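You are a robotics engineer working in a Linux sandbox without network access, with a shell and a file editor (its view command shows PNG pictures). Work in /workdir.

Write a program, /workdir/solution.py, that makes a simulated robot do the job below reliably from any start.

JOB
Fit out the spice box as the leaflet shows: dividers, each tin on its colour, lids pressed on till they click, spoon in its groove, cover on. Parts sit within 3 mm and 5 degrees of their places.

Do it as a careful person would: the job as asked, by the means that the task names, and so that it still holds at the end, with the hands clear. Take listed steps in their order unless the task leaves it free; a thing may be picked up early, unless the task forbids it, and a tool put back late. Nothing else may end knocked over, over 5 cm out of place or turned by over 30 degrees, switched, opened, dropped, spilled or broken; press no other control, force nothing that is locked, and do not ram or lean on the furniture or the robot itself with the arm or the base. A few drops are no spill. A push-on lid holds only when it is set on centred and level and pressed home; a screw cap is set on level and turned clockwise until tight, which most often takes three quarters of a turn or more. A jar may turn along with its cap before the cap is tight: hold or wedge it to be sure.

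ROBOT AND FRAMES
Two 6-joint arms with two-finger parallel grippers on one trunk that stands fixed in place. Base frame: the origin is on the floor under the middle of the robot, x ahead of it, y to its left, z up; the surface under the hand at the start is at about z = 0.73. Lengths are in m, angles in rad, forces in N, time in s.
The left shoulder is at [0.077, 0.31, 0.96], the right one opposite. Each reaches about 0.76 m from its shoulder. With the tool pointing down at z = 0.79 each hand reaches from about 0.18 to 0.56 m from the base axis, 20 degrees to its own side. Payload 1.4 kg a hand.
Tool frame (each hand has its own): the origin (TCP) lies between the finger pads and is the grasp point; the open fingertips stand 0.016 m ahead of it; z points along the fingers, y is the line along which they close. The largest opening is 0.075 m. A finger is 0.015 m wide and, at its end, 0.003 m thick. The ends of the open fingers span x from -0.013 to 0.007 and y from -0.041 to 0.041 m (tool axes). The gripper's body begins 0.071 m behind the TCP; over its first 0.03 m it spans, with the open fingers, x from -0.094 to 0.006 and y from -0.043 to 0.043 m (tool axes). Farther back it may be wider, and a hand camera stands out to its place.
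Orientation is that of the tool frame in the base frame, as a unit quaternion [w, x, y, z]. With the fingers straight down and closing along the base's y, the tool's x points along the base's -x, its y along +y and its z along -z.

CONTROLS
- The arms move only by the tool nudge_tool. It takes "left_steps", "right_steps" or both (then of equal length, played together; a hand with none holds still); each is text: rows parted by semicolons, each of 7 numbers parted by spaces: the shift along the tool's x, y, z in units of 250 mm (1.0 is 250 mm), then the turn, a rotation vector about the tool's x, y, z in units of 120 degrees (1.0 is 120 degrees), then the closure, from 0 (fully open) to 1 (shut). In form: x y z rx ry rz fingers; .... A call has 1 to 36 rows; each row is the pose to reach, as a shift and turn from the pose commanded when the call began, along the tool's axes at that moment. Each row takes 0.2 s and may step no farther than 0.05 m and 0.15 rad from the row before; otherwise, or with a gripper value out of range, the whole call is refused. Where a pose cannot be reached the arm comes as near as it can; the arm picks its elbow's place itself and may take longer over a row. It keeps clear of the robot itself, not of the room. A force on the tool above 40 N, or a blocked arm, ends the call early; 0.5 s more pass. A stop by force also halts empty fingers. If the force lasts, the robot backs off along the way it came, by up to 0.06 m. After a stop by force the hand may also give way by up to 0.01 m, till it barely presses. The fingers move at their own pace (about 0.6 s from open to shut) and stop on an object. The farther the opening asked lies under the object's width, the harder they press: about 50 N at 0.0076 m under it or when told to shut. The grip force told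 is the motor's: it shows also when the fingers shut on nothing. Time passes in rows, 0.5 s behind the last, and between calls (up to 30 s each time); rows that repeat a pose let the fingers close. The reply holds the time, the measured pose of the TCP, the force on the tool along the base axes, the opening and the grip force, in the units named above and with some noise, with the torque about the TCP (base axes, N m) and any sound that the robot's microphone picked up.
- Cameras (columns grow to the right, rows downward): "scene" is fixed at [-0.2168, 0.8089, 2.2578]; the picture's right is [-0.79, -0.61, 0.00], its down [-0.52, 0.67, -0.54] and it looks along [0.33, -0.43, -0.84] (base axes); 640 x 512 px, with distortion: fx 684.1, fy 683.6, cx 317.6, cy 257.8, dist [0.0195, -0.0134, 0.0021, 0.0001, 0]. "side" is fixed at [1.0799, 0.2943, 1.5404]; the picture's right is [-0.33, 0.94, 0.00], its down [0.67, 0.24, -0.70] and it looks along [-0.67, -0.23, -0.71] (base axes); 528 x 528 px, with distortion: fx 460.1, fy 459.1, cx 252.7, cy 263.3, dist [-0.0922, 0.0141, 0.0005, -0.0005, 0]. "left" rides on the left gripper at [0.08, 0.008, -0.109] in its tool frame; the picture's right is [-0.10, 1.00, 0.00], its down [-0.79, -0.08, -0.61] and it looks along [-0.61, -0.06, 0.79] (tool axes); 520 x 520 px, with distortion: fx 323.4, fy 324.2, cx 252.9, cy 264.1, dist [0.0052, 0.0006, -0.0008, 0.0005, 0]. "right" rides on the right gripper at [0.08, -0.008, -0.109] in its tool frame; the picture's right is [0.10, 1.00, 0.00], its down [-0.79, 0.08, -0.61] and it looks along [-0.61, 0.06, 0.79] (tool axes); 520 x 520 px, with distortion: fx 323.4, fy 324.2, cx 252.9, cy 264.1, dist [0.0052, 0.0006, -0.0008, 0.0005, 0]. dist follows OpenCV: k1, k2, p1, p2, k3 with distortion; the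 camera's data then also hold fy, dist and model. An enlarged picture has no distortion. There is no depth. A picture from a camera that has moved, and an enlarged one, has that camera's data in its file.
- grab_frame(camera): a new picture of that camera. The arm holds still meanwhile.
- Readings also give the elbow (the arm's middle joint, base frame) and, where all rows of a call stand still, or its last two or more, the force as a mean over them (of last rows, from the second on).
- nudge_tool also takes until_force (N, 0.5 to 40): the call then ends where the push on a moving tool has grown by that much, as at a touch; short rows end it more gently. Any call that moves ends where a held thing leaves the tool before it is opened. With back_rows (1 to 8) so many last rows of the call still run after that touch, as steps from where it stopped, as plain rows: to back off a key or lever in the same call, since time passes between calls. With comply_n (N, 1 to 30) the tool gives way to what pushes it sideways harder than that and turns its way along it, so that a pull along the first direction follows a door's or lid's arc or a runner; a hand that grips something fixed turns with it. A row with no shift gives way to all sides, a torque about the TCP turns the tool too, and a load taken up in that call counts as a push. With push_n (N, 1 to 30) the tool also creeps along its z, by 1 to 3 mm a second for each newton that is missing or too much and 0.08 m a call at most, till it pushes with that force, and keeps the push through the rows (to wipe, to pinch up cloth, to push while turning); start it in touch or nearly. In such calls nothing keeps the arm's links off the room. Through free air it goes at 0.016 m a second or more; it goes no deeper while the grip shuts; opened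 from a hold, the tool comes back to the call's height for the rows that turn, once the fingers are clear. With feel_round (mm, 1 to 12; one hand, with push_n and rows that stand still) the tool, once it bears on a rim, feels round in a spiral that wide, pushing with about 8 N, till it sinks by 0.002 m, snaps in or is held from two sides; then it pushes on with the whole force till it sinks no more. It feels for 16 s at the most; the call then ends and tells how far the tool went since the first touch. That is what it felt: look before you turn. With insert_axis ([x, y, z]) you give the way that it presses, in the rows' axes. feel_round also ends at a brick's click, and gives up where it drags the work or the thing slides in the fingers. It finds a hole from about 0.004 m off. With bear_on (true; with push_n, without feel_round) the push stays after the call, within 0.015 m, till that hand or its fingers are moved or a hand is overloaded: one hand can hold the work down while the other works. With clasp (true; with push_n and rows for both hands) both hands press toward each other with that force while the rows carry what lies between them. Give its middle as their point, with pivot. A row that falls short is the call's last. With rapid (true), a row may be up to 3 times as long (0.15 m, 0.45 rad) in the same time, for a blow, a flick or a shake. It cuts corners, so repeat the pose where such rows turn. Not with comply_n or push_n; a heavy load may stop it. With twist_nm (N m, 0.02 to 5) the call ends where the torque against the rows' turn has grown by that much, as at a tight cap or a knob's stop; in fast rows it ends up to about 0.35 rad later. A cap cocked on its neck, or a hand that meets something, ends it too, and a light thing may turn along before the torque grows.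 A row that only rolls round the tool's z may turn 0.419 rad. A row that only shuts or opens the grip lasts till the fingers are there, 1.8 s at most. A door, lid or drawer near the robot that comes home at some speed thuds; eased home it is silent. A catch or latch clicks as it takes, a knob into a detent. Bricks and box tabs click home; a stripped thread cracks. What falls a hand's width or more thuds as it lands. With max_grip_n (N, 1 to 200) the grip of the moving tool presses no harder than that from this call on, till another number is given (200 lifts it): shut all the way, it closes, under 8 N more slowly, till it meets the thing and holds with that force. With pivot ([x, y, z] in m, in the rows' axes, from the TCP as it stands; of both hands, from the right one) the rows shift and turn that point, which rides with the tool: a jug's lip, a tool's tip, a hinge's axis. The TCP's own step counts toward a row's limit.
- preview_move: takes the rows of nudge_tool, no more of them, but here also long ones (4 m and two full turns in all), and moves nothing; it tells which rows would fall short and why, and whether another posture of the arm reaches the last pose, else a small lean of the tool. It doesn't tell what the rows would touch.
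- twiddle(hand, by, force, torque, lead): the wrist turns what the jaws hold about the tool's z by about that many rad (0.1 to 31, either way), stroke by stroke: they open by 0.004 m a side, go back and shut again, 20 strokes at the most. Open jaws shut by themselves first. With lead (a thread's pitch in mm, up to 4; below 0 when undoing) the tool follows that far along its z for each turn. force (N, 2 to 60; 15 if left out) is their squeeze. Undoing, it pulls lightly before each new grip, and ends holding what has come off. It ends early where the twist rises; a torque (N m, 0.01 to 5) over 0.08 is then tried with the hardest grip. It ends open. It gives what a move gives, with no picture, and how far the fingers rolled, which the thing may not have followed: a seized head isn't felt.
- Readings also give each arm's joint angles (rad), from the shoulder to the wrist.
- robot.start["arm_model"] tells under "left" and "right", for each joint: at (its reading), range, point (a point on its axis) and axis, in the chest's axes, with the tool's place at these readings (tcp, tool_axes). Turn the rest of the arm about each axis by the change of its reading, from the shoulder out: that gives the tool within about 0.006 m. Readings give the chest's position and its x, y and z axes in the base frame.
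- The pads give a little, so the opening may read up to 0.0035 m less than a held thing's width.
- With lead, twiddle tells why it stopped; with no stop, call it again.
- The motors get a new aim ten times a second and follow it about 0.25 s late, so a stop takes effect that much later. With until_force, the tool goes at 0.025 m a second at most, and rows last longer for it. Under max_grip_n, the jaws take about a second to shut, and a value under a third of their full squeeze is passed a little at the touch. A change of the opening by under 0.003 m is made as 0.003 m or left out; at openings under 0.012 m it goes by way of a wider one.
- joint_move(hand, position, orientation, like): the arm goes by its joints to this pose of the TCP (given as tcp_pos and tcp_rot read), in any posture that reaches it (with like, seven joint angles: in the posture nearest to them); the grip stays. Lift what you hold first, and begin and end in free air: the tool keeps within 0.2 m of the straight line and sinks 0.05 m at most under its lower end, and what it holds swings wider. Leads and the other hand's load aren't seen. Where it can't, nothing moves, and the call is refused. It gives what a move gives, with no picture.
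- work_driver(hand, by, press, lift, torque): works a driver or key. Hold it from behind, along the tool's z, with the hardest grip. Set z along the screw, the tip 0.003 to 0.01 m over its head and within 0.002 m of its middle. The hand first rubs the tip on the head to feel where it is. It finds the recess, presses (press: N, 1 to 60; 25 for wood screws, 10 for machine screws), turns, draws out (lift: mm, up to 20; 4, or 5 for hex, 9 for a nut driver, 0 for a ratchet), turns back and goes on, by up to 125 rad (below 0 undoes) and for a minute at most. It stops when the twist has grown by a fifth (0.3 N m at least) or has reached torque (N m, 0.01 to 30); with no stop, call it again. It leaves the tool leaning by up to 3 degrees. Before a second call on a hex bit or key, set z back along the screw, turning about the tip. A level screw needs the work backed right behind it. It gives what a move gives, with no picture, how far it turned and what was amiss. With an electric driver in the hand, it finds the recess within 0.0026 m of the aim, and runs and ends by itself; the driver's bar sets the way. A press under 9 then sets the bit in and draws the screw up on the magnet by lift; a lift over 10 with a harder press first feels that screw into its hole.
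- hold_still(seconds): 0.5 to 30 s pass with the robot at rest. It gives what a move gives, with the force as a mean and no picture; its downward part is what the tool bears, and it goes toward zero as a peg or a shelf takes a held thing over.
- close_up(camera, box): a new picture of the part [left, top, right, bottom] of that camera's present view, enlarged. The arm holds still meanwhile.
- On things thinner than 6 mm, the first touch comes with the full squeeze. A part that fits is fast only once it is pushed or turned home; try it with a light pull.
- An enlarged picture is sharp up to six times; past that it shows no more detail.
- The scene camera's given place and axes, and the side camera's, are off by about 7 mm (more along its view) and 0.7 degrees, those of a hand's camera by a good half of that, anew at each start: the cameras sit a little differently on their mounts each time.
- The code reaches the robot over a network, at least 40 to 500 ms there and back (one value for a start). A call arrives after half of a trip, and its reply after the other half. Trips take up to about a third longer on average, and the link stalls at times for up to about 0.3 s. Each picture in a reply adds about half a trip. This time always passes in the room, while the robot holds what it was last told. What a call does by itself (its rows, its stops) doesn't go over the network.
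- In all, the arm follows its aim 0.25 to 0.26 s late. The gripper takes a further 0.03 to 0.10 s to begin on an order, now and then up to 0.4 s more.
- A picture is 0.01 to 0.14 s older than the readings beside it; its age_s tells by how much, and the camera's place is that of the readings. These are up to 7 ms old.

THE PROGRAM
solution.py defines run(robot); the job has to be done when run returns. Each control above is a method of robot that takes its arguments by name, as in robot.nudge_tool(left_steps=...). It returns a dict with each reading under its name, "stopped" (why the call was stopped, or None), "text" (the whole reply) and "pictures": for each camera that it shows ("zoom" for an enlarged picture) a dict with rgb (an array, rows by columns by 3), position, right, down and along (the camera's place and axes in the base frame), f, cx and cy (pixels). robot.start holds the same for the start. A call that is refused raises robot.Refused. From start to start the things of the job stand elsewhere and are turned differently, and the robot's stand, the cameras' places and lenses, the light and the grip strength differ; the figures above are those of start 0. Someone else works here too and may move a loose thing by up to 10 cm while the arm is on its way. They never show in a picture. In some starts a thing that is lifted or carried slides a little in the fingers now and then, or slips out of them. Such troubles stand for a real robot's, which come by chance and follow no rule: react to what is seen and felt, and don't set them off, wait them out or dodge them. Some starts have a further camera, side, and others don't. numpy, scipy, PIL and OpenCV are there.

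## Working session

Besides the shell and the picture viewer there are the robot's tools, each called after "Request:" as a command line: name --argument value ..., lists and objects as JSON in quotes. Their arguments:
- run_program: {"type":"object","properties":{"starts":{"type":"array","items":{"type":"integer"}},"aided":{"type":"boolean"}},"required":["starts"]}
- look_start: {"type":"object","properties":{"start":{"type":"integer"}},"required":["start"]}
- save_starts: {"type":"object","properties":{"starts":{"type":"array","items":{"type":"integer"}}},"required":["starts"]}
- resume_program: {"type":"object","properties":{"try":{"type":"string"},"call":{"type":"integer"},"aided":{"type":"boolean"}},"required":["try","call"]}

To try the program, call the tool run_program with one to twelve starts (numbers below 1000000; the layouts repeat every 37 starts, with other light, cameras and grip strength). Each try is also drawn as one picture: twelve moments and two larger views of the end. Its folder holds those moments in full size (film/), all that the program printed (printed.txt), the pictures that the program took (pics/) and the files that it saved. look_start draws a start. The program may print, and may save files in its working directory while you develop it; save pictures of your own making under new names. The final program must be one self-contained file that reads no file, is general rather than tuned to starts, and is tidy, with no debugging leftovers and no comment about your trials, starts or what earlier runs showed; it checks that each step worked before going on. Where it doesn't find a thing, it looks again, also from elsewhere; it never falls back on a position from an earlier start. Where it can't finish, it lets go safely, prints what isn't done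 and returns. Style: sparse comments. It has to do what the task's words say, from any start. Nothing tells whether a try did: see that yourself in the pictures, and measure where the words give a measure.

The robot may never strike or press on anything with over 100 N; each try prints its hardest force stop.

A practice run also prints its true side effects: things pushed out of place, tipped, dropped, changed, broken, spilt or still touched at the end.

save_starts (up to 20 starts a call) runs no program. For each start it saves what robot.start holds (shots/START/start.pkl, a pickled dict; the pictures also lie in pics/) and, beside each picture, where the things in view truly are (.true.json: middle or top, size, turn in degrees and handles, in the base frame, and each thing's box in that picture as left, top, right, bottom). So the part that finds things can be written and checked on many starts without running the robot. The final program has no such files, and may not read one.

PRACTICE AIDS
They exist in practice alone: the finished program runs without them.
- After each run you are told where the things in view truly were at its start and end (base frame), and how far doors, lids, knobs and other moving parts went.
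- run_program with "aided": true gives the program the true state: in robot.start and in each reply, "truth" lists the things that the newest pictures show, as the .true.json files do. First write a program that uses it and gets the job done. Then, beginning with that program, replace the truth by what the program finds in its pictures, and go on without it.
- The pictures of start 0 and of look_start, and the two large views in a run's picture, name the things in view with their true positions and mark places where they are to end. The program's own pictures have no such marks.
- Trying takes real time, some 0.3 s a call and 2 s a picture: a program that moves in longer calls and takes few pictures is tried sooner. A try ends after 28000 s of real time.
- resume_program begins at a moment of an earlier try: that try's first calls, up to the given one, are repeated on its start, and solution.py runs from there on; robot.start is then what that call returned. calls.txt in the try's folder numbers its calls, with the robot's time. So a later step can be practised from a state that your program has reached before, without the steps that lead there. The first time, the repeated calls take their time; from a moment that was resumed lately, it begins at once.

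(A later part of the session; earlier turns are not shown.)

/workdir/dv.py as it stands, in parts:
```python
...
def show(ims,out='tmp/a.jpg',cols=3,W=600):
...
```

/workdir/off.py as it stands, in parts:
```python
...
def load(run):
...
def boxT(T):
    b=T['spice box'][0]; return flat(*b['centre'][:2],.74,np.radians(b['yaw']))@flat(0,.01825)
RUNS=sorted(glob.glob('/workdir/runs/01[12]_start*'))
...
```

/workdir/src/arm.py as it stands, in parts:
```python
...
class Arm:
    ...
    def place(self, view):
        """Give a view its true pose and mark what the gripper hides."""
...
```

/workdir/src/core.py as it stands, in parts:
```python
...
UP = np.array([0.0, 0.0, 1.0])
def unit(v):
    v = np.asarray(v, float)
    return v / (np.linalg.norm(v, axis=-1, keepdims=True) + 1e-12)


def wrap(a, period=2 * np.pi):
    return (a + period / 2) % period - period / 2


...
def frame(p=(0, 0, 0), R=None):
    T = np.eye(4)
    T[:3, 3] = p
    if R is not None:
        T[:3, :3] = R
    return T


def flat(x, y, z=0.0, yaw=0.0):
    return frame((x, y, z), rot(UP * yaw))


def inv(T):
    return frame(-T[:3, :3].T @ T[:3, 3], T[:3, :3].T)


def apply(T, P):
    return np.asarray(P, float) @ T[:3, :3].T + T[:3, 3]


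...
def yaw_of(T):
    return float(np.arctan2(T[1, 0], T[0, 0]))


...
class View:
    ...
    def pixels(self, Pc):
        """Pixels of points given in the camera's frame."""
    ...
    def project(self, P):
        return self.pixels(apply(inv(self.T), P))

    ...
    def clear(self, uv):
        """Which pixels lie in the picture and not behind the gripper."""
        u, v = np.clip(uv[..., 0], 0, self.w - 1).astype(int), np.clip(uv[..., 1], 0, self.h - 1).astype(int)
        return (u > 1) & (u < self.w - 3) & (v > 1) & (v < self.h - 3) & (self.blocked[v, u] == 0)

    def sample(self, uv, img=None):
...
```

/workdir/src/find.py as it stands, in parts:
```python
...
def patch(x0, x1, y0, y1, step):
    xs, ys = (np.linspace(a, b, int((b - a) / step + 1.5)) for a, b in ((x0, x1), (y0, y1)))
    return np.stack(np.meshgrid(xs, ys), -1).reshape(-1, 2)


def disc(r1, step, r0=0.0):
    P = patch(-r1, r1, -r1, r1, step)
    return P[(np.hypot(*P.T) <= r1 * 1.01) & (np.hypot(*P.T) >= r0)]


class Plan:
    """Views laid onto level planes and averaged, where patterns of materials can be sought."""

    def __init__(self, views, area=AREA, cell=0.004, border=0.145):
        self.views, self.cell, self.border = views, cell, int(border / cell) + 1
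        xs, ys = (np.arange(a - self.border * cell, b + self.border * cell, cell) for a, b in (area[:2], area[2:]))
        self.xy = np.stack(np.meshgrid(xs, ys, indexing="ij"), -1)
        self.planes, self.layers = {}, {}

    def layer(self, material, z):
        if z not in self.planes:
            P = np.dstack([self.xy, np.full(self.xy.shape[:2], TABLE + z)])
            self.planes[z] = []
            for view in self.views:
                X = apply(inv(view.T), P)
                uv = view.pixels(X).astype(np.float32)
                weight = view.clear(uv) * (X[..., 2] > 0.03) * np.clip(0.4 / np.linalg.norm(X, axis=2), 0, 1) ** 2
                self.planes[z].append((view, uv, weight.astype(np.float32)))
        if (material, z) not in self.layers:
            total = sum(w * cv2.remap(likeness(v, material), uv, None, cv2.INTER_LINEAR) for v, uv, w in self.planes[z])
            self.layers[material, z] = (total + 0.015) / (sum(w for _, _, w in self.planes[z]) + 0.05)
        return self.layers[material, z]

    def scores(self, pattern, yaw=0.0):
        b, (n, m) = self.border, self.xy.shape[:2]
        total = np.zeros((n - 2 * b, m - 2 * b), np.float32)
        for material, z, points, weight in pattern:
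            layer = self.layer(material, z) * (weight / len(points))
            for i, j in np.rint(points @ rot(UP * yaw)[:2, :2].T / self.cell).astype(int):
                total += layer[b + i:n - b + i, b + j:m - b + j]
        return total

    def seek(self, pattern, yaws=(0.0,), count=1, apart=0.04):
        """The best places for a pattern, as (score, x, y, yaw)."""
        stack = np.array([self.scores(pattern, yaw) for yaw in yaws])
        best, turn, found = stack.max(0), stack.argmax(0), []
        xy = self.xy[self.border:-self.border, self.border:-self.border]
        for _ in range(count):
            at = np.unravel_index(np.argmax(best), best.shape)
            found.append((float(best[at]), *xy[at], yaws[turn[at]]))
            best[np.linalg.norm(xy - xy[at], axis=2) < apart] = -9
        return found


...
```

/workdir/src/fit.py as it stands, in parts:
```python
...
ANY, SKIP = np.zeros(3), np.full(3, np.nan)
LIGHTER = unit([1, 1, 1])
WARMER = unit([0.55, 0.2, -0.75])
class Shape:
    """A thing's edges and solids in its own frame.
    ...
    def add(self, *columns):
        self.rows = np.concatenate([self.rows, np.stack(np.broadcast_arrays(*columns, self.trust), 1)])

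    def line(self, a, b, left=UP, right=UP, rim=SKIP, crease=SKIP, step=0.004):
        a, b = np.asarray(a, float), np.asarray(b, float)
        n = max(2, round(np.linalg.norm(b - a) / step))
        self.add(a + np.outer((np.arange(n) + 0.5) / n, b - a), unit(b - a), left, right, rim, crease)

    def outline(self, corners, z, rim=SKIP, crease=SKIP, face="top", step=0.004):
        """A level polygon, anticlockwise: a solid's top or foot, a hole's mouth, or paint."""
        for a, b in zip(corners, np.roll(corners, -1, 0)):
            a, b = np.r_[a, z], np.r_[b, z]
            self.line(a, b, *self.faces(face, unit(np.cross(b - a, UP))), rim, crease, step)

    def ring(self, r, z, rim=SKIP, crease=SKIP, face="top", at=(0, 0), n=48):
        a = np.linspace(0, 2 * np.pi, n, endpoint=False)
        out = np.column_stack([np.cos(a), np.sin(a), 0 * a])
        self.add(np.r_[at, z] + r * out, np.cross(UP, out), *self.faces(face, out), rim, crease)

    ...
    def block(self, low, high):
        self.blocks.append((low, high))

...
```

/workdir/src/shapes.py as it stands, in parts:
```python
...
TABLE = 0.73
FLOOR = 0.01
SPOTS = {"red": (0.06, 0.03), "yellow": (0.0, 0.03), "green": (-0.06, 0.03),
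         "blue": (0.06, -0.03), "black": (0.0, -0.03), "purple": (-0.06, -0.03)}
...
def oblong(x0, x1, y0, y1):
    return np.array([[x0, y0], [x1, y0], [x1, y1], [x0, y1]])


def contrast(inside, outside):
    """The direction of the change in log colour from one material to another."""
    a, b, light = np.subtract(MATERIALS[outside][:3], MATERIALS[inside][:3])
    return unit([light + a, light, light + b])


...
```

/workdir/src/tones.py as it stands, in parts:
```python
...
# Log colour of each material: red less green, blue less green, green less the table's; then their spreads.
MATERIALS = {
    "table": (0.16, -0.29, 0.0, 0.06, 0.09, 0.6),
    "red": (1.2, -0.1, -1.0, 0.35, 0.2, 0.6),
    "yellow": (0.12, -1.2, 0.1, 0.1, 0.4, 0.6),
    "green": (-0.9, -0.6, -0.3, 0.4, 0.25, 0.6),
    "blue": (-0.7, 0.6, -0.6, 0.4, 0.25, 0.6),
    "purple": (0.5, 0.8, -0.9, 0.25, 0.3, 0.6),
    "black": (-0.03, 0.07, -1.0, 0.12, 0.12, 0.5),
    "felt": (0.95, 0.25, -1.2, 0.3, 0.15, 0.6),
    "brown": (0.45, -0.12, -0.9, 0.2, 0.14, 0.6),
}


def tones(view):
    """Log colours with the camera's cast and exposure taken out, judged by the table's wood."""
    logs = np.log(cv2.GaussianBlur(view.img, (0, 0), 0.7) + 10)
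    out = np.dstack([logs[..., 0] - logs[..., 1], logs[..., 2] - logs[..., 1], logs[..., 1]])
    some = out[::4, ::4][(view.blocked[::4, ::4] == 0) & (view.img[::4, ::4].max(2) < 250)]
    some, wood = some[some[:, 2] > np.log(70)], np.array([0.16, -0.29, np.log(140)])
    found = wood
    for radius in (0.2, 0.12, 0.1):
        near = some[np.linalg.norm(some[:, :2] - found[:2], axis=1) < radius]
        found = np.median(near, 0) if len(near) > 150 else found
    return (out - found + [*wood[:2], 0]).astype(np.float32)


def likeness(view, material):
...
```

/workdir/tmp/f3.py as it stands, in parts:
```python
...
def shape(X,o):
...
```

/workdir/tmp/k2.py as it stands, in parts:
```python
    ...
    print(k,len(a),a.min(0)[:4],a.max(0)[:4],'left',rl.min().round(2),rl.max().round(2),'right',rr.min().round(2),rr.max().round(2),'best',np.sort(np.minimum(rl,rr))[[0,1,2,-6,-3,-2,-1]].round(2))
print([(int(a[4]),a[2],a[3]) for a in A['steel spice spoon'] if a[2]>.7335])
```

View /workdir/tmp/a.jpg

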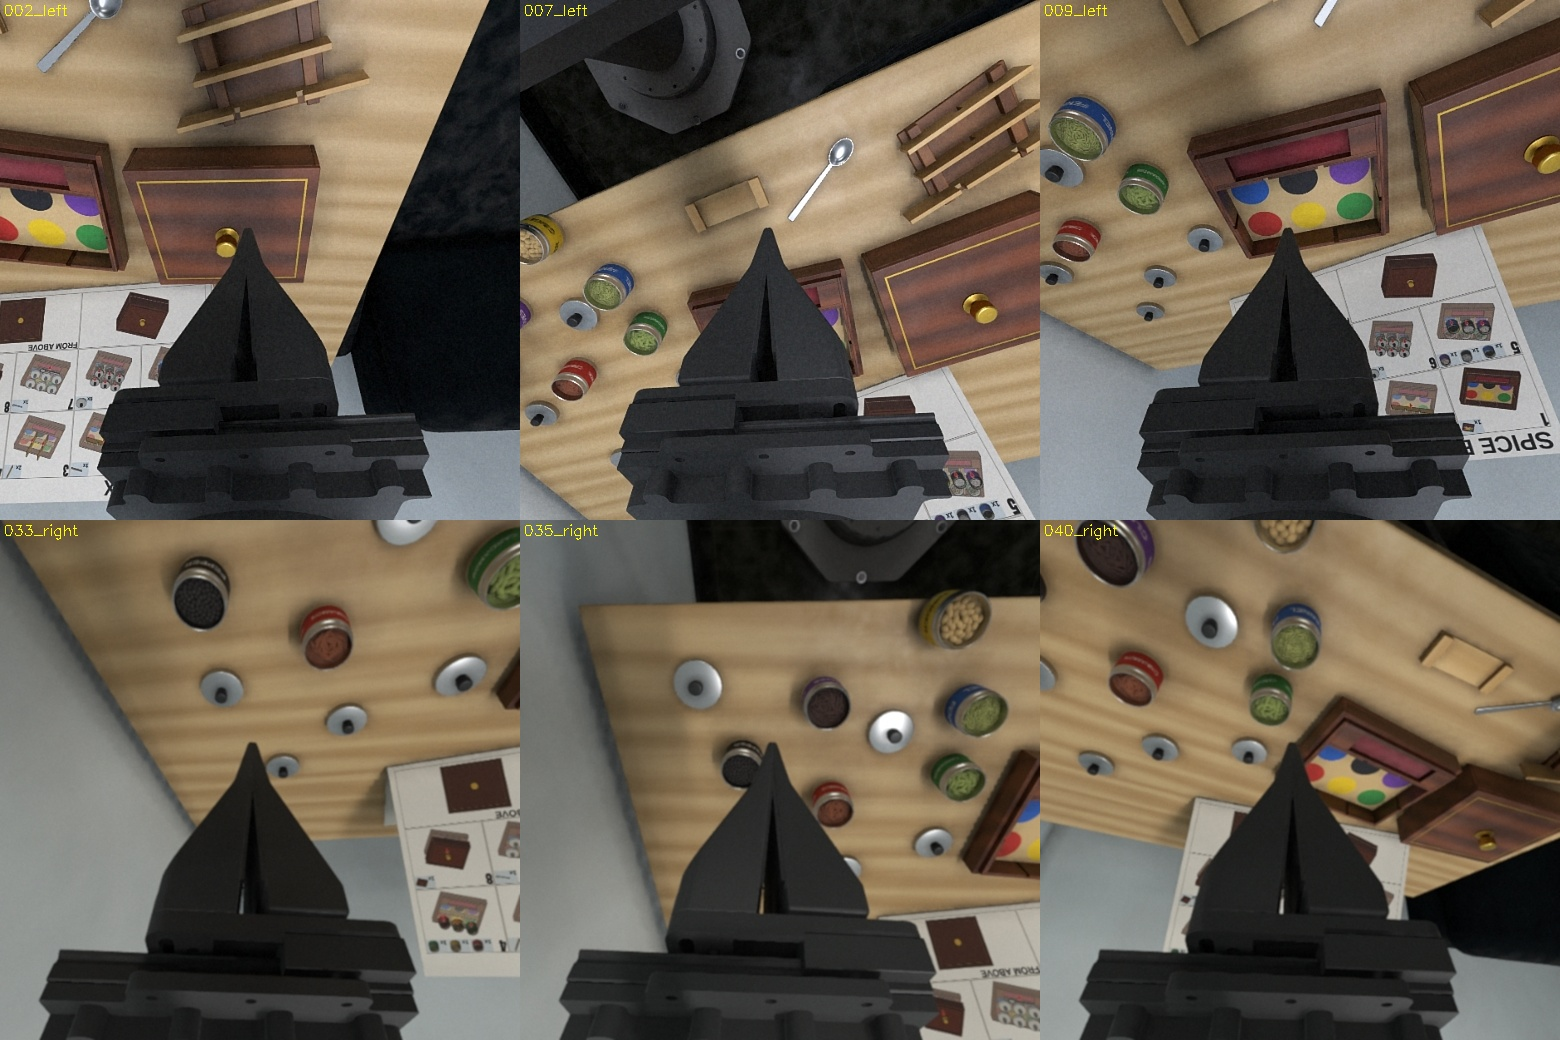

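```bash
cd /workdir && cat >> off.py <<'E'
def loadcal(run):
    A,V,T,log=load(run); c,B,S=pickle.load(open(run+'/cal.pkl','rb'))
    for h,a in A.items(): a.errors,a.mount=c[h]
    for v in V: v.arm.place(v)
    G=B@inv(boxT(T))
    return A,V,T,B,G
def poseT(t,G,z=.73): 
    P=G@flat(*t['centre'][:2],z,np.radians(t['yaw'])); return flat(*P[:2,3],z,yaw_of(P))
TINS={'cinnamon tin':'red','ginger tin':'yellow','cardamom tin':'green','fennel tin':'blue','pepper tin':'black','cloves tin':'purple'}
E
cat > tmp/m1.py <<'E'
from off import *
np.set_printoptions(precision=2)
acc={}
def put(k,v,P):
    uv=v.project(P); ok=v.clear(uv)&(apply(inv(v.T),P)[:,2]>.05)
    if ok.mean()<.99 or np.linalg.norm(P[0]-v.T[:3,3])>.5: return
    likeness(v,'table'); acc.setdefault(k,[]).append(v.sample(uv,v.maps['tones']))
def z3(P,z): return np.c_[P,np.full(len(P),z)]
for run in RUNS:
    A,V,T,B,G=loadcal(run)
    for v in V:
        for n,c in TINS.items():
            if n not in T: continue
            P=poseT(T[n][0],G); e=apply(inv(P),v.T[:3,3])
            put(c+' content',v,apply(P,z3(disc(.009,.003),.036)))
            if np.hypot(*e[:2])>.6*e[2]:
                a=np.arctan2(e[1],e[0])+np.linspace(-.7,.7,9)
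                put(c+' label',v,apply(P,np.array([[.0237*np.cos(t),.0237*np.sin(t),z] for t in a for z in(.015,.019,.023)])))
        for t in T.get('tin lid',[]):
            P=poseT(t,G); put('steel',v,apply(P,z3(disc(.019,.004,.015),.0085))); put('knob',v,apply(P,z3(disc(.002,.002),.02)))
        P=poseT(T['spice box cover'][0],G); put('cover',v,apply(P,z3(disc(.06,.01,.04),.051))); put('brass',v,apply(P,z3(disc(.004,.002),.068)))
        if 'long divider' in T:
            P=poseT(T['long divider'][0],G)@flat(0,-.034); put('rack',v,apply(P,z3(np.vstack([patch(-.025,.025,y,y,.005) for y in(-.017,.017)]),.006)))
        if 'steel spice spoon' in T:
            t=T['steel spice spoon'][0]; P=poseT(t,G); put('bowl',v,apply(P,z3(disc(.004,.002)+[.038,0],t['centre'][2]-.73)))
        for c,at in SPOTS.items(): put(c+' spot',v,apply(B,z3(disc(.006,.003)+at,0)))
for k in sorted(acc):
    X=np.vstack(acc[k]); print(f'{k:15s}',len(acc[k]),np.median(X,0),np.percentile(X,16,0),np.percentile(X,84,0))
E
./py tmp/m1.py
```

```text
black content   75 [ 0.05 -0.02 -1.1 ] [ 0.04 -0.04 -1.29] [ 0.06 -0.01 -0.99]
black label     39 [ 0.08 -0.1  -1.03] [ 0.07 -0.13 -1.39] [ 0.11 -0.07 -0.64]
black spot      205 [ 0.    0.03 -0.8 ] [-0.01  0.01 -0.94] [ 0.01  0.05 -0.66]
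blue content    61 [-0.02 -0.48 -0.16] [-0.02 -0.5  -0.32] [-0.01 -0.46 -0.07]
blue label      39 [-0.18  0.3  -0.75] [-0.35  0.17 -0.97] [-0.08  0.45 -0.51]
blue spot       212 [-0.39  0.51 -0.41] [-0.47  0.45 -0.57] [-0.3   0.55 -0.3 ]
bowl            113 [-0.02  0.    0.02] [-0.03 -0.02 -0.19] [0.   0.01 0.42]
brass           44 [ 0.18 -0.69  0.08] [ 0.13 -0.91 -0.47] [ 0.3  -0.51  0.27]
cover           15 [ 0.36 -0.18 -0.56] [ 0.3  -0.23 -0.67] [ 0.4  -0.14 -0.45]
green content   60 [-0.08 -0.51 -0.16] [-0.09 -0.54 -0.41] [-0.07 -0.49 -0.04]
green label     39 [-0.38 -0.52 -0.55] [-0.52 -0.62 -0.74] [-0.25 -0.39 -0.38]
green spot      189 [-0.62 -0.54 -0.08] [-0.66 -0.57 -0.21] [-0.56 -0.5   0.01]
knob            302 [-0.    0.   -0.82] [-0.02 -0.01 -0.95] [ 0.01  0.02 -0.66]
purple content  40 [ 0.21 -0.07 -1.03] [ 0.19 -0.08 -1.25] [ 0.22 -0.05 -0.92]
purple label    24 [ 0.3   0.37 -0.91] [ 0.24  0.25 -1.14] [ 0.41  0.54 -0.67]
purple spot     203 [ 0.36  0.63 -0.62] [ 0.32  0.55 -0.75] [ 0.39  0.67 -0.51]
rack            42 [ 0.24 -0.2  -0.6 ] [ 0.2  -0.32 -0.9 ] [ 0.31 -0.14 -0.37]
red content     48 [ 0.45 -0.26 -0.68] [ 0.44 -0.28 -0.79] [ 0.47 -0.24 -0.6 ]
red label       25 [ 0.76 -0.18 -1.07] [ 0.57 -0.23 -1.32] [ 0.98 -0.14 -0.78]
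red spot        200 [ 0.93 -0.07 -0.8 ] [ 0.82 -0.1  -0.93] [ 1.02 -0.06 -0.66]
steel           263 [-0.03 -0.   -0.03] [-0.04 -0.02 -0.22] [-0.    0.01  0.18]
yellow content  83 [ 0.18 -0.37 -0.06] [ 0.16 -0.39 -0.23] [ 0.19 -0.35  0.04]
yellow label    41 [ 0.23 -1.15 -0.51] [ 0.21 -1.27 -0.72] [ 0.25 -1.03 -0.29]
yellow spot     191 [ 0.16 -1.12  0.27] [ 0.15 -1.22  0.18] [ 0.17 -1.    0.34]
```

```bash
cd /workdir && ./py - <<'E'
import re
s=open('src/tones.py').read()
a=s.index('MATERIALS = {'); b=s.index('def tones')
s=s[:a]+'''MATERIALS = {
    "table": (0.16, -0.29, 0.0, 0.06, 0.09, 0.6),
    "red": (0.9, -0.1, -0.9, 0.28, 0.15, 0.6),
    "yellow": (0.19, -1.15, -0.1, 0.12, 0.35, 0.7),
    "green": (-0.55, -0.53, -0.3, 0.3, 0.2, 0.6),
    "blue": (-0.33, 0.45, -0.55, 0.25, 0.25, 0.6),
    "purple": (0.35, 0.52, -0.75, 0.18, 0.28, 0.6),
    "black": (0.02, -0.01, -1.0, 0.09, 0.12, 0.5),
    "felt": (0.9, 0.2, -1.1, 0.3, 0.15, 0.6),
    "brown": (0.36, -0.17, -0.75, 0.15, 0.1, 0.45),
    "steel": (-0.02, 0.0, 0.05, 0.08, 0.1, 0.5),
    "knob": (0.0, 0.0, -0.85, 0.1, 0.12, 0.3),
    "brass": (0.18, -0.75, 0.0, 0.15, 0.25, 0.7),
    "cinnamon": (0.45, -0.26, -0.68, 0.08, 0.08, 0.35),
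    "ginger": (0.18, -0.38, -0.08, 0.05, 0.06, 0.35),
    "seeds": (-0.05, -0.5, -0.18, 0.09, 0.09, 0.45),
    "pepper": (0.05, -0.02, -1.12, 0.06, 0.07, 0.35),
    "cloves": (0.21, -0.07, -1.05, 0.06, 0.07, 0.35),
}
FILLINGS = {"red": "cinnamon", "yellow": "ginger", "green": "seeds", "blue": "seeds", "black": "pepper",
            "purple": "cloves"}


'''+s[b:]
open('src/tones.py','w').write(s)
open('src/shapes.py','a').write('''

def tin_shape(colour):
    s = Shape()
    label = LIGHTER if colour == "black" else contrast(colour, "table")
    s.ring(0.02367, 0.0075, crease=label, face="band", n=36)
    s.ring(0.02367, 0.0315, crease=-label, face="band", n=36)
    s.walls.append((0.02367, 0.008, 0.03, label))
    s.ring(0.0212, 0.042, crease=LIGHTER, rim=-LIGHTER, face="mouth")
    s.ring(0.02236, 0.042, rim=ANY, crease=ANY)
    s.drums += [(0.0205, 0, 0.04), (0.0225, 0, 0.033)]
    return s


def lid_shape():
    s = Shape()
    s.ring(0.02456, 0.0085, rim=WARMER, crease=-LIGHTER)
    s.ring(0.00715, 0.0233, rim=LIGHTER, n=24)
    s.ring(0.006, 0.0085, rim=LIGHTER, face="foot", n=16)
    s.walls.append((0.00715, 0.018, 0.023, LIGHTER))
    s.drums += [(0.0065, 0.008, 0.023), (0.024, 0, 0.008)]
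    return s


def divider_shape(length):
    """A divider, from the middle of its lower edge."""
    s, half = Shape(), length / 2
    s.outline(oblong(-half, half, -0.0025, 0.0025), 0.026, rim=ANY, crease=-LIGHTER, step=0.002)
    for x in (-half, half):
        for y in (-0.0025, 0.0025):
            faces = ([np.sign(x), 0, 0], [0, np.sign(y), 0])[::int(np.sign(x * y))]
            s.line([x, y, 0], [x, y, 0.026], *faces, rim=ANY, step=0.002)
    s.block((-half + 0.0003, -0.0022, 0), (half - 0.0003, 0.0022, 0.0257))
    return s


def rack_shape():
    s = Shape()
    s.outline(oblong(-0.054, 0.054, -0.0475, 0.0475), 0.006, rim=contrast("brown", "table"))
    for x0, x1 in ((-0.0475, -0.0365), (0.0365, 0.0475)):
        for y0, y1 in ((-0.0475, -0.0375), (-0.0305, -0.0035), (0.0035, 0.0305), (0.0375, 0.0475)):
            s.outline(oblong(x0, x1, y0, y1), 0.016, crease=-LIGHTER, rim=ANY)
            s.block((x0 + 0.001, y0 + 0.001, 0), (x1 - 0.001, y1 - 0.001, 0.015))
    s.block((-0.053, -0.0465, 0), (0.053, 0.0465, 0.005))
    return s


def spoon_shape():
    """The spoon, from the middle of its length, with its bowl toward +x."""
    s = Shape()
    handle = [[0.023, 0.00237, 0.0034], [-0.0538, 0.00424, 0.0025], [-0.0538, -0.00424, 0.0025], [0.023, -0.00237, 0.0034]]
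    for a, b in zip(handle, handle[1:]):
        s.line(a, b, crease=WARMER, step=0.002)
    a = np.linspace(-2.8, 2.8, 36)
    s.add(np.column_stack([0.0383 + 0.0152 * np.cos(a), 0.01055 * np.sin(a), 0.0062 + 0 * a]),
          unit(np.column_stack([-0.0152 * np.sin(a), 0.01055 * np.cos(a), 0 * a])), UP, UP, SKIP, WARMER)
    return s


def cover_shape():
    s = Shape()
    s.outline(oblong(-0.0995, 0.0995, -0.08775, 0.08775), 0.051, rim=LIGHTER, crease=-LIGHTER)
    s.outline(oblong(-0.0995, 0.0995, -0.08775, 0.08775), 0, rim=LIGHTER, face="foot")
    gold = contrast("brass", "brown")
    s.outline(oblong(-0.0875, 0.0875, -0.0765, 0.0765), 0.051, crease=gold, face="paint")
    s.outline(oblong(-0.0852, 0.0852, -0.0742, 0.0742), 0.051, crease=-gold, face="paint")
    s.ring(0.014, 0.052, crease=gold, face="paint", n=24)
    s.ring(0.0112, 0.074, rim=ANY, n=24)
    s.drums.append((0.009, 0.05, 0.073))
    s.block((-0.099, -0.087, 0), (0.099, 0.087, 0.0505))
    return s
''')
s=open('src/find.py').read()
s=s.replace('''    def layer(self, material, z):
        if z not in self.planes:
            P = np.dstack([self.xy, np.full(self.xy.shape[:2], TABLE + z)])
            self.planes[z] = []
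            for view in self.views:
                X = apply(inv(view.T), P)
                uv = view.pixels(X).astype(np.float32)
                weight = view.clear(uv) * (X[..., 2] > 0.03) * np.clip(0.4 / np.linalg.norm(X, axis=2), 0, 1) ** 2
                self.planes[z].append((view, uv, weight.astype(np.float32)))
''','''    def layer(self, material, z):
        """How like the material things look at height z; at (z, r), on the near side of an upright drum."""
        if z not in self.planes:
            height, radius = z if isinstance(z, tuple) else (z, 0)
            P = np.dstack([self.xy, np.full(self.xy.shape[:2], TABLE + height)])
            self.planes[z] = []
            for view in self.views:
                level = unit(view.T[:3, 3] - P) * [1, 1, 0]
                X = apply(inv(view.T), P + radius * unit(level))
                uv = view.pixels(X).astype(np.float32)
                weight = view.clear(uv) * (X[..., 2] > 0.03) * np.clip(0.4 / np.linalg.norm(X, axis=2), 0, 1) ** 2
                if radius:
                    weight *= np.clip(3 * np.linalg.norm(level, axis=2) - 0.6, 0, 1)
                self.planes[z].append((view, uv, weight.astype(np.float32)))
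''')
s+='''LID_PATTERN = [("steel", 0.008, disc(0.02, 0.004, 0.014), 0.5), ("knob", 0.018, disc(0.004, 0.004), 0.3),
               ("table", 0.008, disc(0.04, 0.008, 0.033), 0.2)]
RACK_PATTERN = [("brown", 0.008, np.vstack([patch(-0.048, 0.048, y, y, 0.008) for y in (-0.017, 0.017)]), 0.5),
                ("table", 0.028, np.vstack([patch(-0.048, 0.048, y, y, 0.008) for y in (-0.034, 0, 0.034)]), 0.2),
                ("table", 0.008, np.vstack([patch(x, x, -0.04, 0.04, 0.016) for x in (-0.072, 0.072)]
                                           + [patch(-0.04, 0.04, y, y, 0.016) for y in (-0.068, 0.068)]), 0.3)]
COVER_PATTERN = [("brown", 0.051, np.vstack([disc(0.06, 0.03, 0.03), patch(-0.093, 0.093, -0.081, 0.081, 0.16)]), 0.6),
                 ("brass", 0.064, disc(0.006, 0.004), 0.4)]
SPOON_PATTERN = [("steel", 0.008, np.vstack([patch(-0.048, 0.048, 0, 0, 0.004), disc(0.005, 0.004) + [0.038, 0]]), 0.7),
                 ("table", 0.008, np.vstack([patch(-0.048, 0.016, y, y, 0.008) for y in (-0.014, 0.014)]), 0.3)]


def tin_pattern(colour):
    return [(FILLINGS[colour], 0.035, disc(0.012, 0.004), 0.4), (colour, (0.019, 0.0237), disc(0.004, 0.004), 0.4),
            ("table", 0.035, disc(0.048, 0.008, 0.04), 0.2)]
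'''
open('src/find.py','w').write(s)
E
cat > tmp/m2.py <<'E'
from off import *
import time
np.set_printoptions(precision=2)
for run in RUNS:
    A,V,T,B,G=loadcal(run); t0=time.time()
    vs=[v for v in V if v.n==0 or v.opening<.01]+[v for v in V if v.n and v.opening>.07][::3]
    P=Plan(vs); out=run[-10:]+' '
    def rep(c,name,per=None,k=1):
        ts=[poseT(t,G if name!='long divider' else G) for t in T.get(name,[])]
        if name=='long divider': ts=[t@flat(0,-.034) for t in ts]
        if not ts: return '?'
        e=min((np.hypot(t[0,3]-c[0][1],t[1,3]-c[0][2]),abs(np.degrees(wrap(yaw_of(t)-c[0][3],per or 1e-9)))) for t in ts)
        return f'{c[0][0]:.2f}/{c[1][0]:.2f} {e[0]*1e3:.0f}'+(f',{e[1]:.0f}' if per else '')+' | '
    for n,c in TINS.items(): out+=c[:3]+rep(P.seek(tin_pattern(c),count=2),n)
    L=P.seek(LID_PATTERN,count=7); out+=f'lid {L[5][0]:.2f}/{L[6][0]:.2f} {max(min(np.hypot(*(poseT(t,G)[:2,3]-l[1:3])) for l in L[:6]) for t in T["tin lid"])*1e3:.0f} | '
    out+='rack'+rep(P.seek(RACK_PATTERN,np.arange(24)*np.pi/24,2,.07),'long divider',np.pi)
    out+='cov'+rep(P.seek(COVER_PATTERN,np.arange(24)*np.pi/24,2,.1),'spice box cover',np.pi)
    out+='spo'+rep(P.seek(SPOON_PATTERN,np.arange(90)*np.pi/45,2,.07),'steel spice spoon',2*np.pi)
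    print(out,f'{time.time()-t0:.1f}s')
E
./py tmp/m2.py
```

```text
11_start11 red0.83/0.44 3 | yel0.90/0.54 3 | gre0.87/0.47 5 | blu0.81/0.57 13 | bla0.80/0.64 1 | pur0.84/0.35 1 | lid 0.71/0.60 3 | rack0.70/0.60 6,2 | cov0.80/0.52 16,82 | spo0.81/0.79 594,76 |  6.7s
11_start31 red0.87/0.37 4 | yel0.82/0.55 2 | gre0.86/0.58 3 | blu0.83/0.57 5 | bla0.77/0.63 5 | pur0.87/0.43 8 | lid 0.81/0.64 6 | rack0.66/0.60 314,17 | cov0.80/0.50 11,6 | spo0.88/0.77 5,1 |  6.7s
012_start0 red0.85/0.51 3 | yel0.78/0.57 2 | gre0.84/0.57 8 | blu0.89/0.54 2 | bla0.82/0.67 3 | pur0.88/0.45 3 | lid 0.86/0.61 4 | rack0.68/0.64 6,0 | cov0.86/0.54 13,88 | spo0.80/0.79 739,124 |  6.6s
012_start1 red0.82/0.44 3 | yel0.93/0.59 4 | gre0.88/0.56 5 | blu0.79/0.58 1 | bla0.80/0.60 9 | pur0.87/0.46 3 | lid 0.85/0.67 4 | rack0.69/0.62 300,3 | cov0.87/0.52 15,88 | spo0.93/0.80 5,2 |  6.5s
12_start12 red0.85/0.44 3 | yel0.93/0.59 1 | gre0.83/0.52 4 | blu0.75/0.56 5 | bla0.74/0.63 1 | pur0.83/0.43 3 | lid 0.79/0.56 4 | rack0.69/0.61 3,1 | cov0.78/0.49 14,8 | spo0.82/0.76 4,0 |  6.1s
12_start13 red0.86/0.44 5 | yel0.93/0.57 1 | gre0.91/0.56 10 | blu0.84/0.54 4 | bla0.78/0.70 4 | pur0.90/0.47 1 | lid 0.81/0.62 3 | rack0.68/0.58 3,4 | cov0.83/0.56 16,90 | spo0.84/0.79 6,2 |  6.2s
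12_start18 red0.73/0.55 1 | yel0.95/0.59 2 | gre0.88/0.57 6 | blu0.92/0.51 1 | bla0.87/0.60 2 | pur0.82/0.41 10 | lid 0.87/0.66 3 | rack0.71/0.58 3,1 | cov0.80/0.48 18,89 | spo0.82/0.80 3,3 |  6.2s
12_start20 red0.88/0.51 1 | yel0.91/0.57 2 | gre0.88/0.54 2 | blu0.89/0.58 8 | bla0.84/0.64 0 | pur0.84/0.44 2 | lid 0.84/0.61 3 | rack0.62/0.61 296,4 | cov0.81/0.56 16,7 | spo0.78/0.78 414,114 |  6.6s
12_start21 red0.85/0.46 3 | yel0.93/0.56 4 | gre0.86/0.53 11 | blu0.81/0.50 4 | bla0.79/0.67 2 | pur0.89/0.46 1 | lid 0.80/0.65 5 | rack0.64/0.59 357,27 | cov0.85/0.53 13,13 | spo0.86/0.77 3,4 |  6.0s
12_start23 red0.80/0.40 2 | yel0.90/0.56 1 | gre0.80/0.56 5 | blu0.88/0.54 3 | bla0.80/0.69 1 | pur0.90/0.41 5 | lid 0.71/0.63 4 | rack0.66/0.62 303,2 | cov0.80/0.55 10,89 | spo0.86/0.81 5,0 |  5.8s
012_start3 red0.84/0.51 2 | yel0.89/0.57 3 | gre0.85/0.57 4 | blu0.90/0.56 5 | bla0.73/0.68 6 | pur0.91/0.40 2 | lid 0.76/0.64 4 | rack0.70/0.59 6,2 | cov0.89/0.55 11,88 | spo0.80/0.78 6,3 |  5.7s
012_start8 red0.83/0.44 14 | yel0.88/0.59 5 | gre0.84/0.45 7 | blu0.79/0.57 17 | bla0.74/0.72 11 | pur0.86/0.42 14 | lid 0.89/0.65 7 | rack0.62/0.60 4,1 | cov0.76/0.50 14,83 | spo0.88/0.80 3,1 |  5.8s
```

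```bash
cd /workdir && ./py - <<'E'
s=open('src/find.py').read()
a=s.index('    def scores('); b=s.index('    def seek(')
s=s[:a]+'''    def scores(self, pattern, yaw=0.0):
        b, (n, m) = self.border, self.xy.shape[:2]
        score = np.ones((n - 2 * b, m - 2 * b), np.float32)
        for material, z, points, weight in pattern:
            layer, total = self.layer(material, z), np.zeros_like(score)
            for i, j in np.rint(points @ rot(UP * yaw)[:2, :2].T / self.cell).astype(int):
                total += layer[b + i:n - b + i, b + j:m - b + j]
            score *= (total / len(points) * 0.95 + 0.05) ** weight
        return score

'''+s[b:]
a=s.index('FRAME = '); b=s.index('def tin_pattern')
s=s[:a]+'''def bars(half, ys, step=0.008):
    return np.vstack([patch(-half, half, y, y, step) for y in ys])


def border(x, y, step):
    return np.vstack([bars(x, (-y, y), step), bars(y, (-x, x), step)[:, ::-1]])


BOX_PATTERN = ([(colour, FLOOR, disc(0.014, 0.014) + at, 0.08) for colour, at in SPOTS.items()]
               + [("felt", 0.028, bars(0.05, (-0.085, -0.073), 0.012), 0.25),
                  ("brown", 0.034, border(0.093, 0.0815, 0.015) - [0, 0.0185], 0.27)])
LID_PATTERN = [("steel", 0.008, disc(0.02, 0.004, 0.014), 0.5), ("knob", 0.018, disc(0.004, 0.004), 0.3),
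               ("table", 0.008, disc(0.04, 0.008, 0.033), 0.2)]
RACK_PATTERN = [("brown", 0.008, bars(0.048, [-0.017]), 0.25), ("brown", 0.008, bars(0.048, [0.017]), 0.25),
                ("table", 0.028, bars(0.048, (-0.034, 0, 0.034)), 0.2), ("table", 0.008, border(0.072, 0.068, 0.016), 0.3)]
COVER_PATTERN = [("brown", 0.051, border(0.094, 0.082, 0.024), 0.4), ("brass", 0.064, disc(0.006, 0.004), 0.3),
                 ("table", 0.051, border(0.108, 0.098, 0.024), 0.3)]
SPOON_PATTERN = [("steel", 0.008, patch(-0.048, 0.02, 0, 0, 0.004), 0.3), ("steel", 0.008, disc(0.007, 0.004) + [0.038, 0], 0.3),
                 ("table", 0.008, patch(-0.048, 0.016, 0.014, 0.014, 0.008), 0.2),
                 ("table", 0.008, patch(-0.048, 0.016, -0.014, -0.014, 0.008), 0.2)]


'''+s[b:]
s=s.replace("border=0.145","border=0.15").replace("self.border","self.edge").replace("cell=0.004, border=0.15","cell=0.004, edge=0.15").replace("int(border / cell)","int(edge / cell)")
open('src/find.py','w').write(s)
E
./py tmp/m2.py
```

```text
11_start11 red0.83/0.39 3 | yel0.90/0.46 3 | gre0.87/0.34 5 | blu0.82/0.34 13 | bla0.78/0.57 1 | pur0.85/0.34 1 | lid 0.72/0.59 3 | rack0.70/0.60 6,2 | cov0.55/0.46 18,1 | spo0.82/0.69 6,4 |  6.4s
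11_start31 red0.87/0.37 4 | yel0.82/0.45 2 | gre0.86/0.37 3 | blu0.83/0.37 5 | bla0.75/0.60 5 | pur0.88/0.37 8 | lid 0.81/0.58 6 | rack0.66/0.58 314,17 | cov0.68/0.42 4,1 | spo0.91/0.70 2,1 |  6.0s
012_start0 red0.85/0.45 3 | yel0.79/0.51 2 | gre0.85/0.34 8 | blu0.89/0.34 2 | bla0.80/0.58 3 | pur0.88/0.34 3 | lid 0.86/0.56 4 | rack0.68/0.65 6,0 | cov0.64/0.46 2,2 | spo0.83/0.66 1,0 |  5.7s
012_start1 red0.82/0.45 3 | yel0.93/0.51 4 | gre0.88/0.34 5 | blu0.78/0.34 1 | bla0.80/0.58 9 | pur0.87/0.34 3 | lid 0.86/0.66 4 | rack0.69/0.65 300,3 | cov0.68/0.44 3,2 | spo0.94/0.70 3,2 |  5.7s
12_start12 red0.85/0.45 3 | yel0.93/0.46 1 | gre0.83/0.34 4 | blu0.75/0.34 5 | bla0.73/0.61 1 | pur0.83/0.34 3 | lid 0.80/0.55 4 | rack0.69/0.58 3,1 | cov0.60/0.51 6,0 | spo0.84/0.69 4,0 |  5.6s
12_start13 red0.86/0.43 5 | yel0.94/0.45 1 | gre0.91/0.34 10 | blu0.84/0.34 4 | bla0.76/0.62 4 | pur0.90/0.34 1 | lid 0.82/0.59 3 | rack0.70/0.58 7,4 | cov0.61/0.49 16,90 | spo0.88/0.66 6,2 |  5.7s
12_start18 red0.74/0.46 1 | yel0.95/0.46 2 | gre0.89/0.39 6 | blu0.92/0.34 1 | bla0.87/0.55 2 | pur0.82/0.34 10 | lid 0.87/0.66 3 | rack0.71/0.56 3,1 | cov0.54/0.42 19,89 | spo0.85/0.67 3,3 |  5.2s
12_start20 red0.88/0.46 1 | yel0.91/0.50 2 | gre0.88/0.33 2 | blu0.89/0.33 8 | bla0.83/0.56 0 | pur0.85/0.33 2 | lid 0.85/0.61 3 | rack0.63/0.62 296,4 | cov0.60/0.45 13,90 | spo0.72/0.70 5,178 |  4.4s
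12_start21 red0.85/0.38 3 | yel0.93/0.47 4 | gre0.86/0.37 5 | blu0.81/0.37 1 | bla0.79/0.67 2 | pur0.90/0.37 1 | lid 0.81/0.56 5 | rack0.62/0.58 355,34 | cov0.61/0.45 4,2 | spo0.88/0.74 3,4 |  5.2s
12_start23 red0.80/0.40 2 | yel0.91/0.46 1 | gre0.80/0.34 5 | blu0.88/0.34 3 | bla0.79/0.62 1 | pur0.90/0.35 5 | lid 0.71/0.62 4 | rack0.68/0.63 300,2 | cov0.64/0.45 16,89 | spo0.90/0.68 5,0 |  5.5s
012_start3 red0.84/0.43 6 | yel0.89/0.51 3 | gre0.86/0.34 4 | blu0.90/0.34 5 | bla0.70/0.61 6 | pur0.91/0.34 2 | lid 0.77/0.61 4 | rack0.70/0.60 6,2 | cov0.58/0.48 19,88 | spo0.83/0.71 6,3 |  5.3s
012_start8 red0.84/0.36 14 | yel0.88/0.40 5 | gre0.84/0.34 7 | blu0.79/0.34 17 | bla0.70/0.65 11 | pur0.86/0.34 14 | lid 0.89/0.64 7 | rack0.63/0.58 4,1 | cov0.61/0.40 13,0 | spo0.87/0.68 1,1 |  5.2s
```

```bash
cd /workdir && cat > tmp/m3.py <<'E'
from off import *
ims=[]
for run in [RUNS[i] for i in (1,2,0,6,8,11)]:
    A,V,T,B,G=loadcal(run)
    vs=[v for v in V if v.n==0 or v.opening<.01]+[v for v in V if v.n and v.opening>.07][::2]
    xs=np.arange(1.0,0.05,-.002); ys=np.arange(.7,-.65,-.002); P=np.dstack([*np.meshgrid(xs,ys,indexing='ij'),np.full((len(xs),len(ys)),.73)])
    tot=0;W=0;mx=0
    for v in vs:
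        X=apply(inv(v.T),P); uv=v.pixels(X).astype(np.float32); w=v.clear(uv)*(X[...,2]>.03)*np.clip(.4/np.linalg.norm(X,axis=2),0,1)**4
        tot=tot+w[...,None]*cv2.remap(v.img,uv,None,cv2.INTER_LINEAR); W=W+w
    im=np.ascontiguousarray((tot/(W[...,None]+1e-6)).astype(np.uint8))
    for x in np.arange(.1,1,.1):
        for y in np.arange(-.6,.7,.1): cv2.circle(im,(int((.7-y)/.002),int((1-x)/.002)),3 if abs(y)<1e-6 else 1,(0,255,255),-1)
    ims.append(im); print(run)
show(ims,cols=2,W=675)
E
./py tmp/m3.py
```

```text
/workdir/runs/011_start31
/workdir/runs/012_start0
/workdir/runs/011_start11
/workdir/runs/012_start18
/workdir/runs/012_start21
/workdir/runs/012_start8
```

View /workdir/tmp/a.jpg

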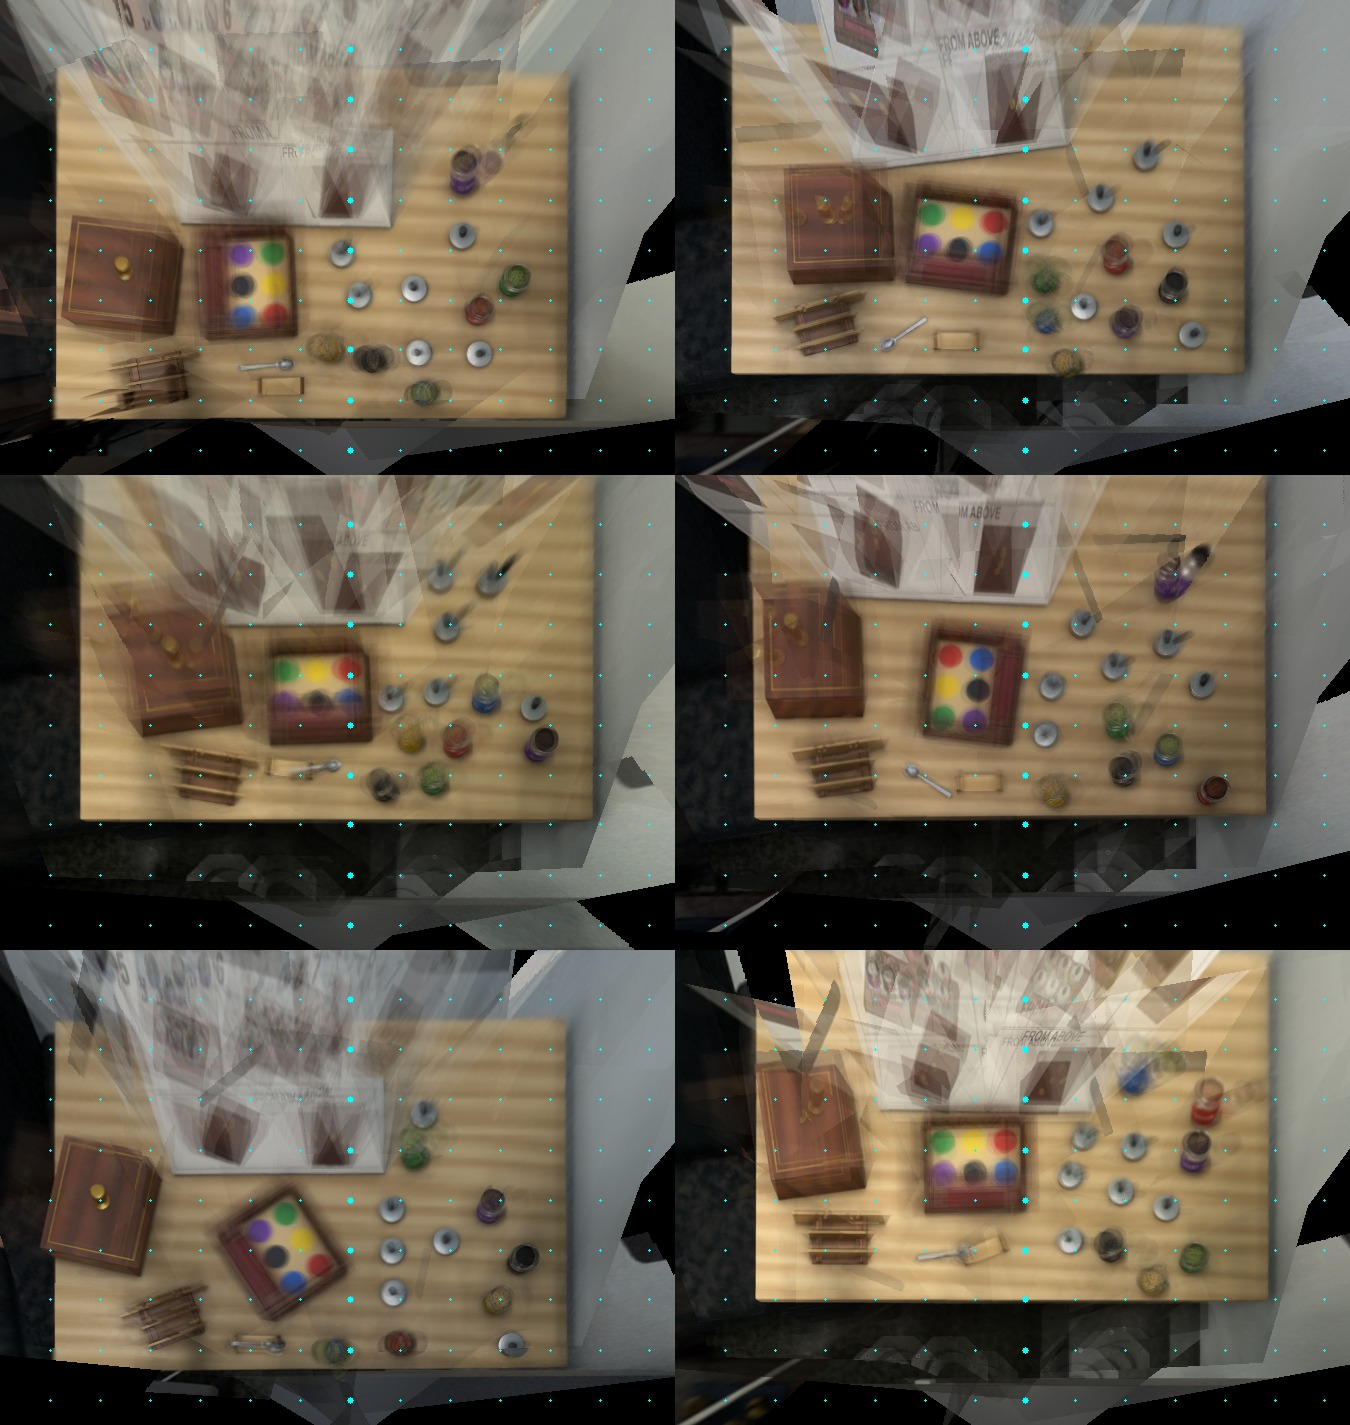

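```bash
cd /workdir && cat > tmp/m4.py <<'E'
from off import *
from scipy.optimize import minimize
ims=[]
for i,g in ((2,(.69,.12,.1)),(8,(.555,.14,0))):
    run=RUNS[i]; A,V,T,B,G=loadcal(run)
    vs=[v for v in V]
    def tex(x,us,ws):
        L=flat(x[0],g[1],.73,x[1])@frame(R=rot([0,x[2],0])); P=apply(L,np.dstack([np.zeros((len(ws),len(us))),*np.meshgrid(us,ws)]))
        out=[]
        for v in vs:
            X=apply(inv(v.T),P); uv=v.pixels(X).astype(np.float32); w=v.clear(uv)*(X[...,2]>.03)
            out.append((cv2.remap(v.img,uv,None,cv2.INTER_LINEAR),w))
        return out
    def cost(x):
        o=tex(x,np.arange(.18,-.18,-.004),np.arange(.25,.04,-.004)); I=np.array([np.log(a[...,1]+10) for a,w in o]); W=np.array([w for a,w in o])*1.
        I=I-((I*W).sum((1,2))/(W.sum((1,2))+1e-6))[:,None,None]*0
        m=(I*W).sum(0)/(W.sum(0)+1e-6); return (np.abs(I-m)*W).sum()/(W.sum()-(W.sum(0)>0).sum())
    best=min((minimize(cost,[g[0],g[2],l],method='Nelder-Mead',options=dict(initial_simplex=np.array([g[0],g[2],l])+np.r_[[[0,0,0]],np.diag([.01,.03,.1])],xatol=1e-3,fatol=1e-4)) for l in(.2,.5)),key=lambda r:r.fun)
    print(best.x,np.degrees(best.x[2]),best.fun)
    o=tex(best.x,np.arange(.3,-.3,-.001),np.arange(.5,-.03,-.001)); W=sum(w for a,w in o); im=(sum(a*w[...,None] for a,w in o)/(W[...,None]+1e-6)).astype(np.uint8)
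    ims.append(im)
    likeness(vs[3],'table')
show(ims,cols=2,W=600)
E
./py tmp/m4.py
```

```text
[0.6763 0.1272 0.523 ] 29.96405378602873 0.13290099989246365
[0.5462 0.0169 0.5252] 30.089126727733362 0.1226031233378902
```

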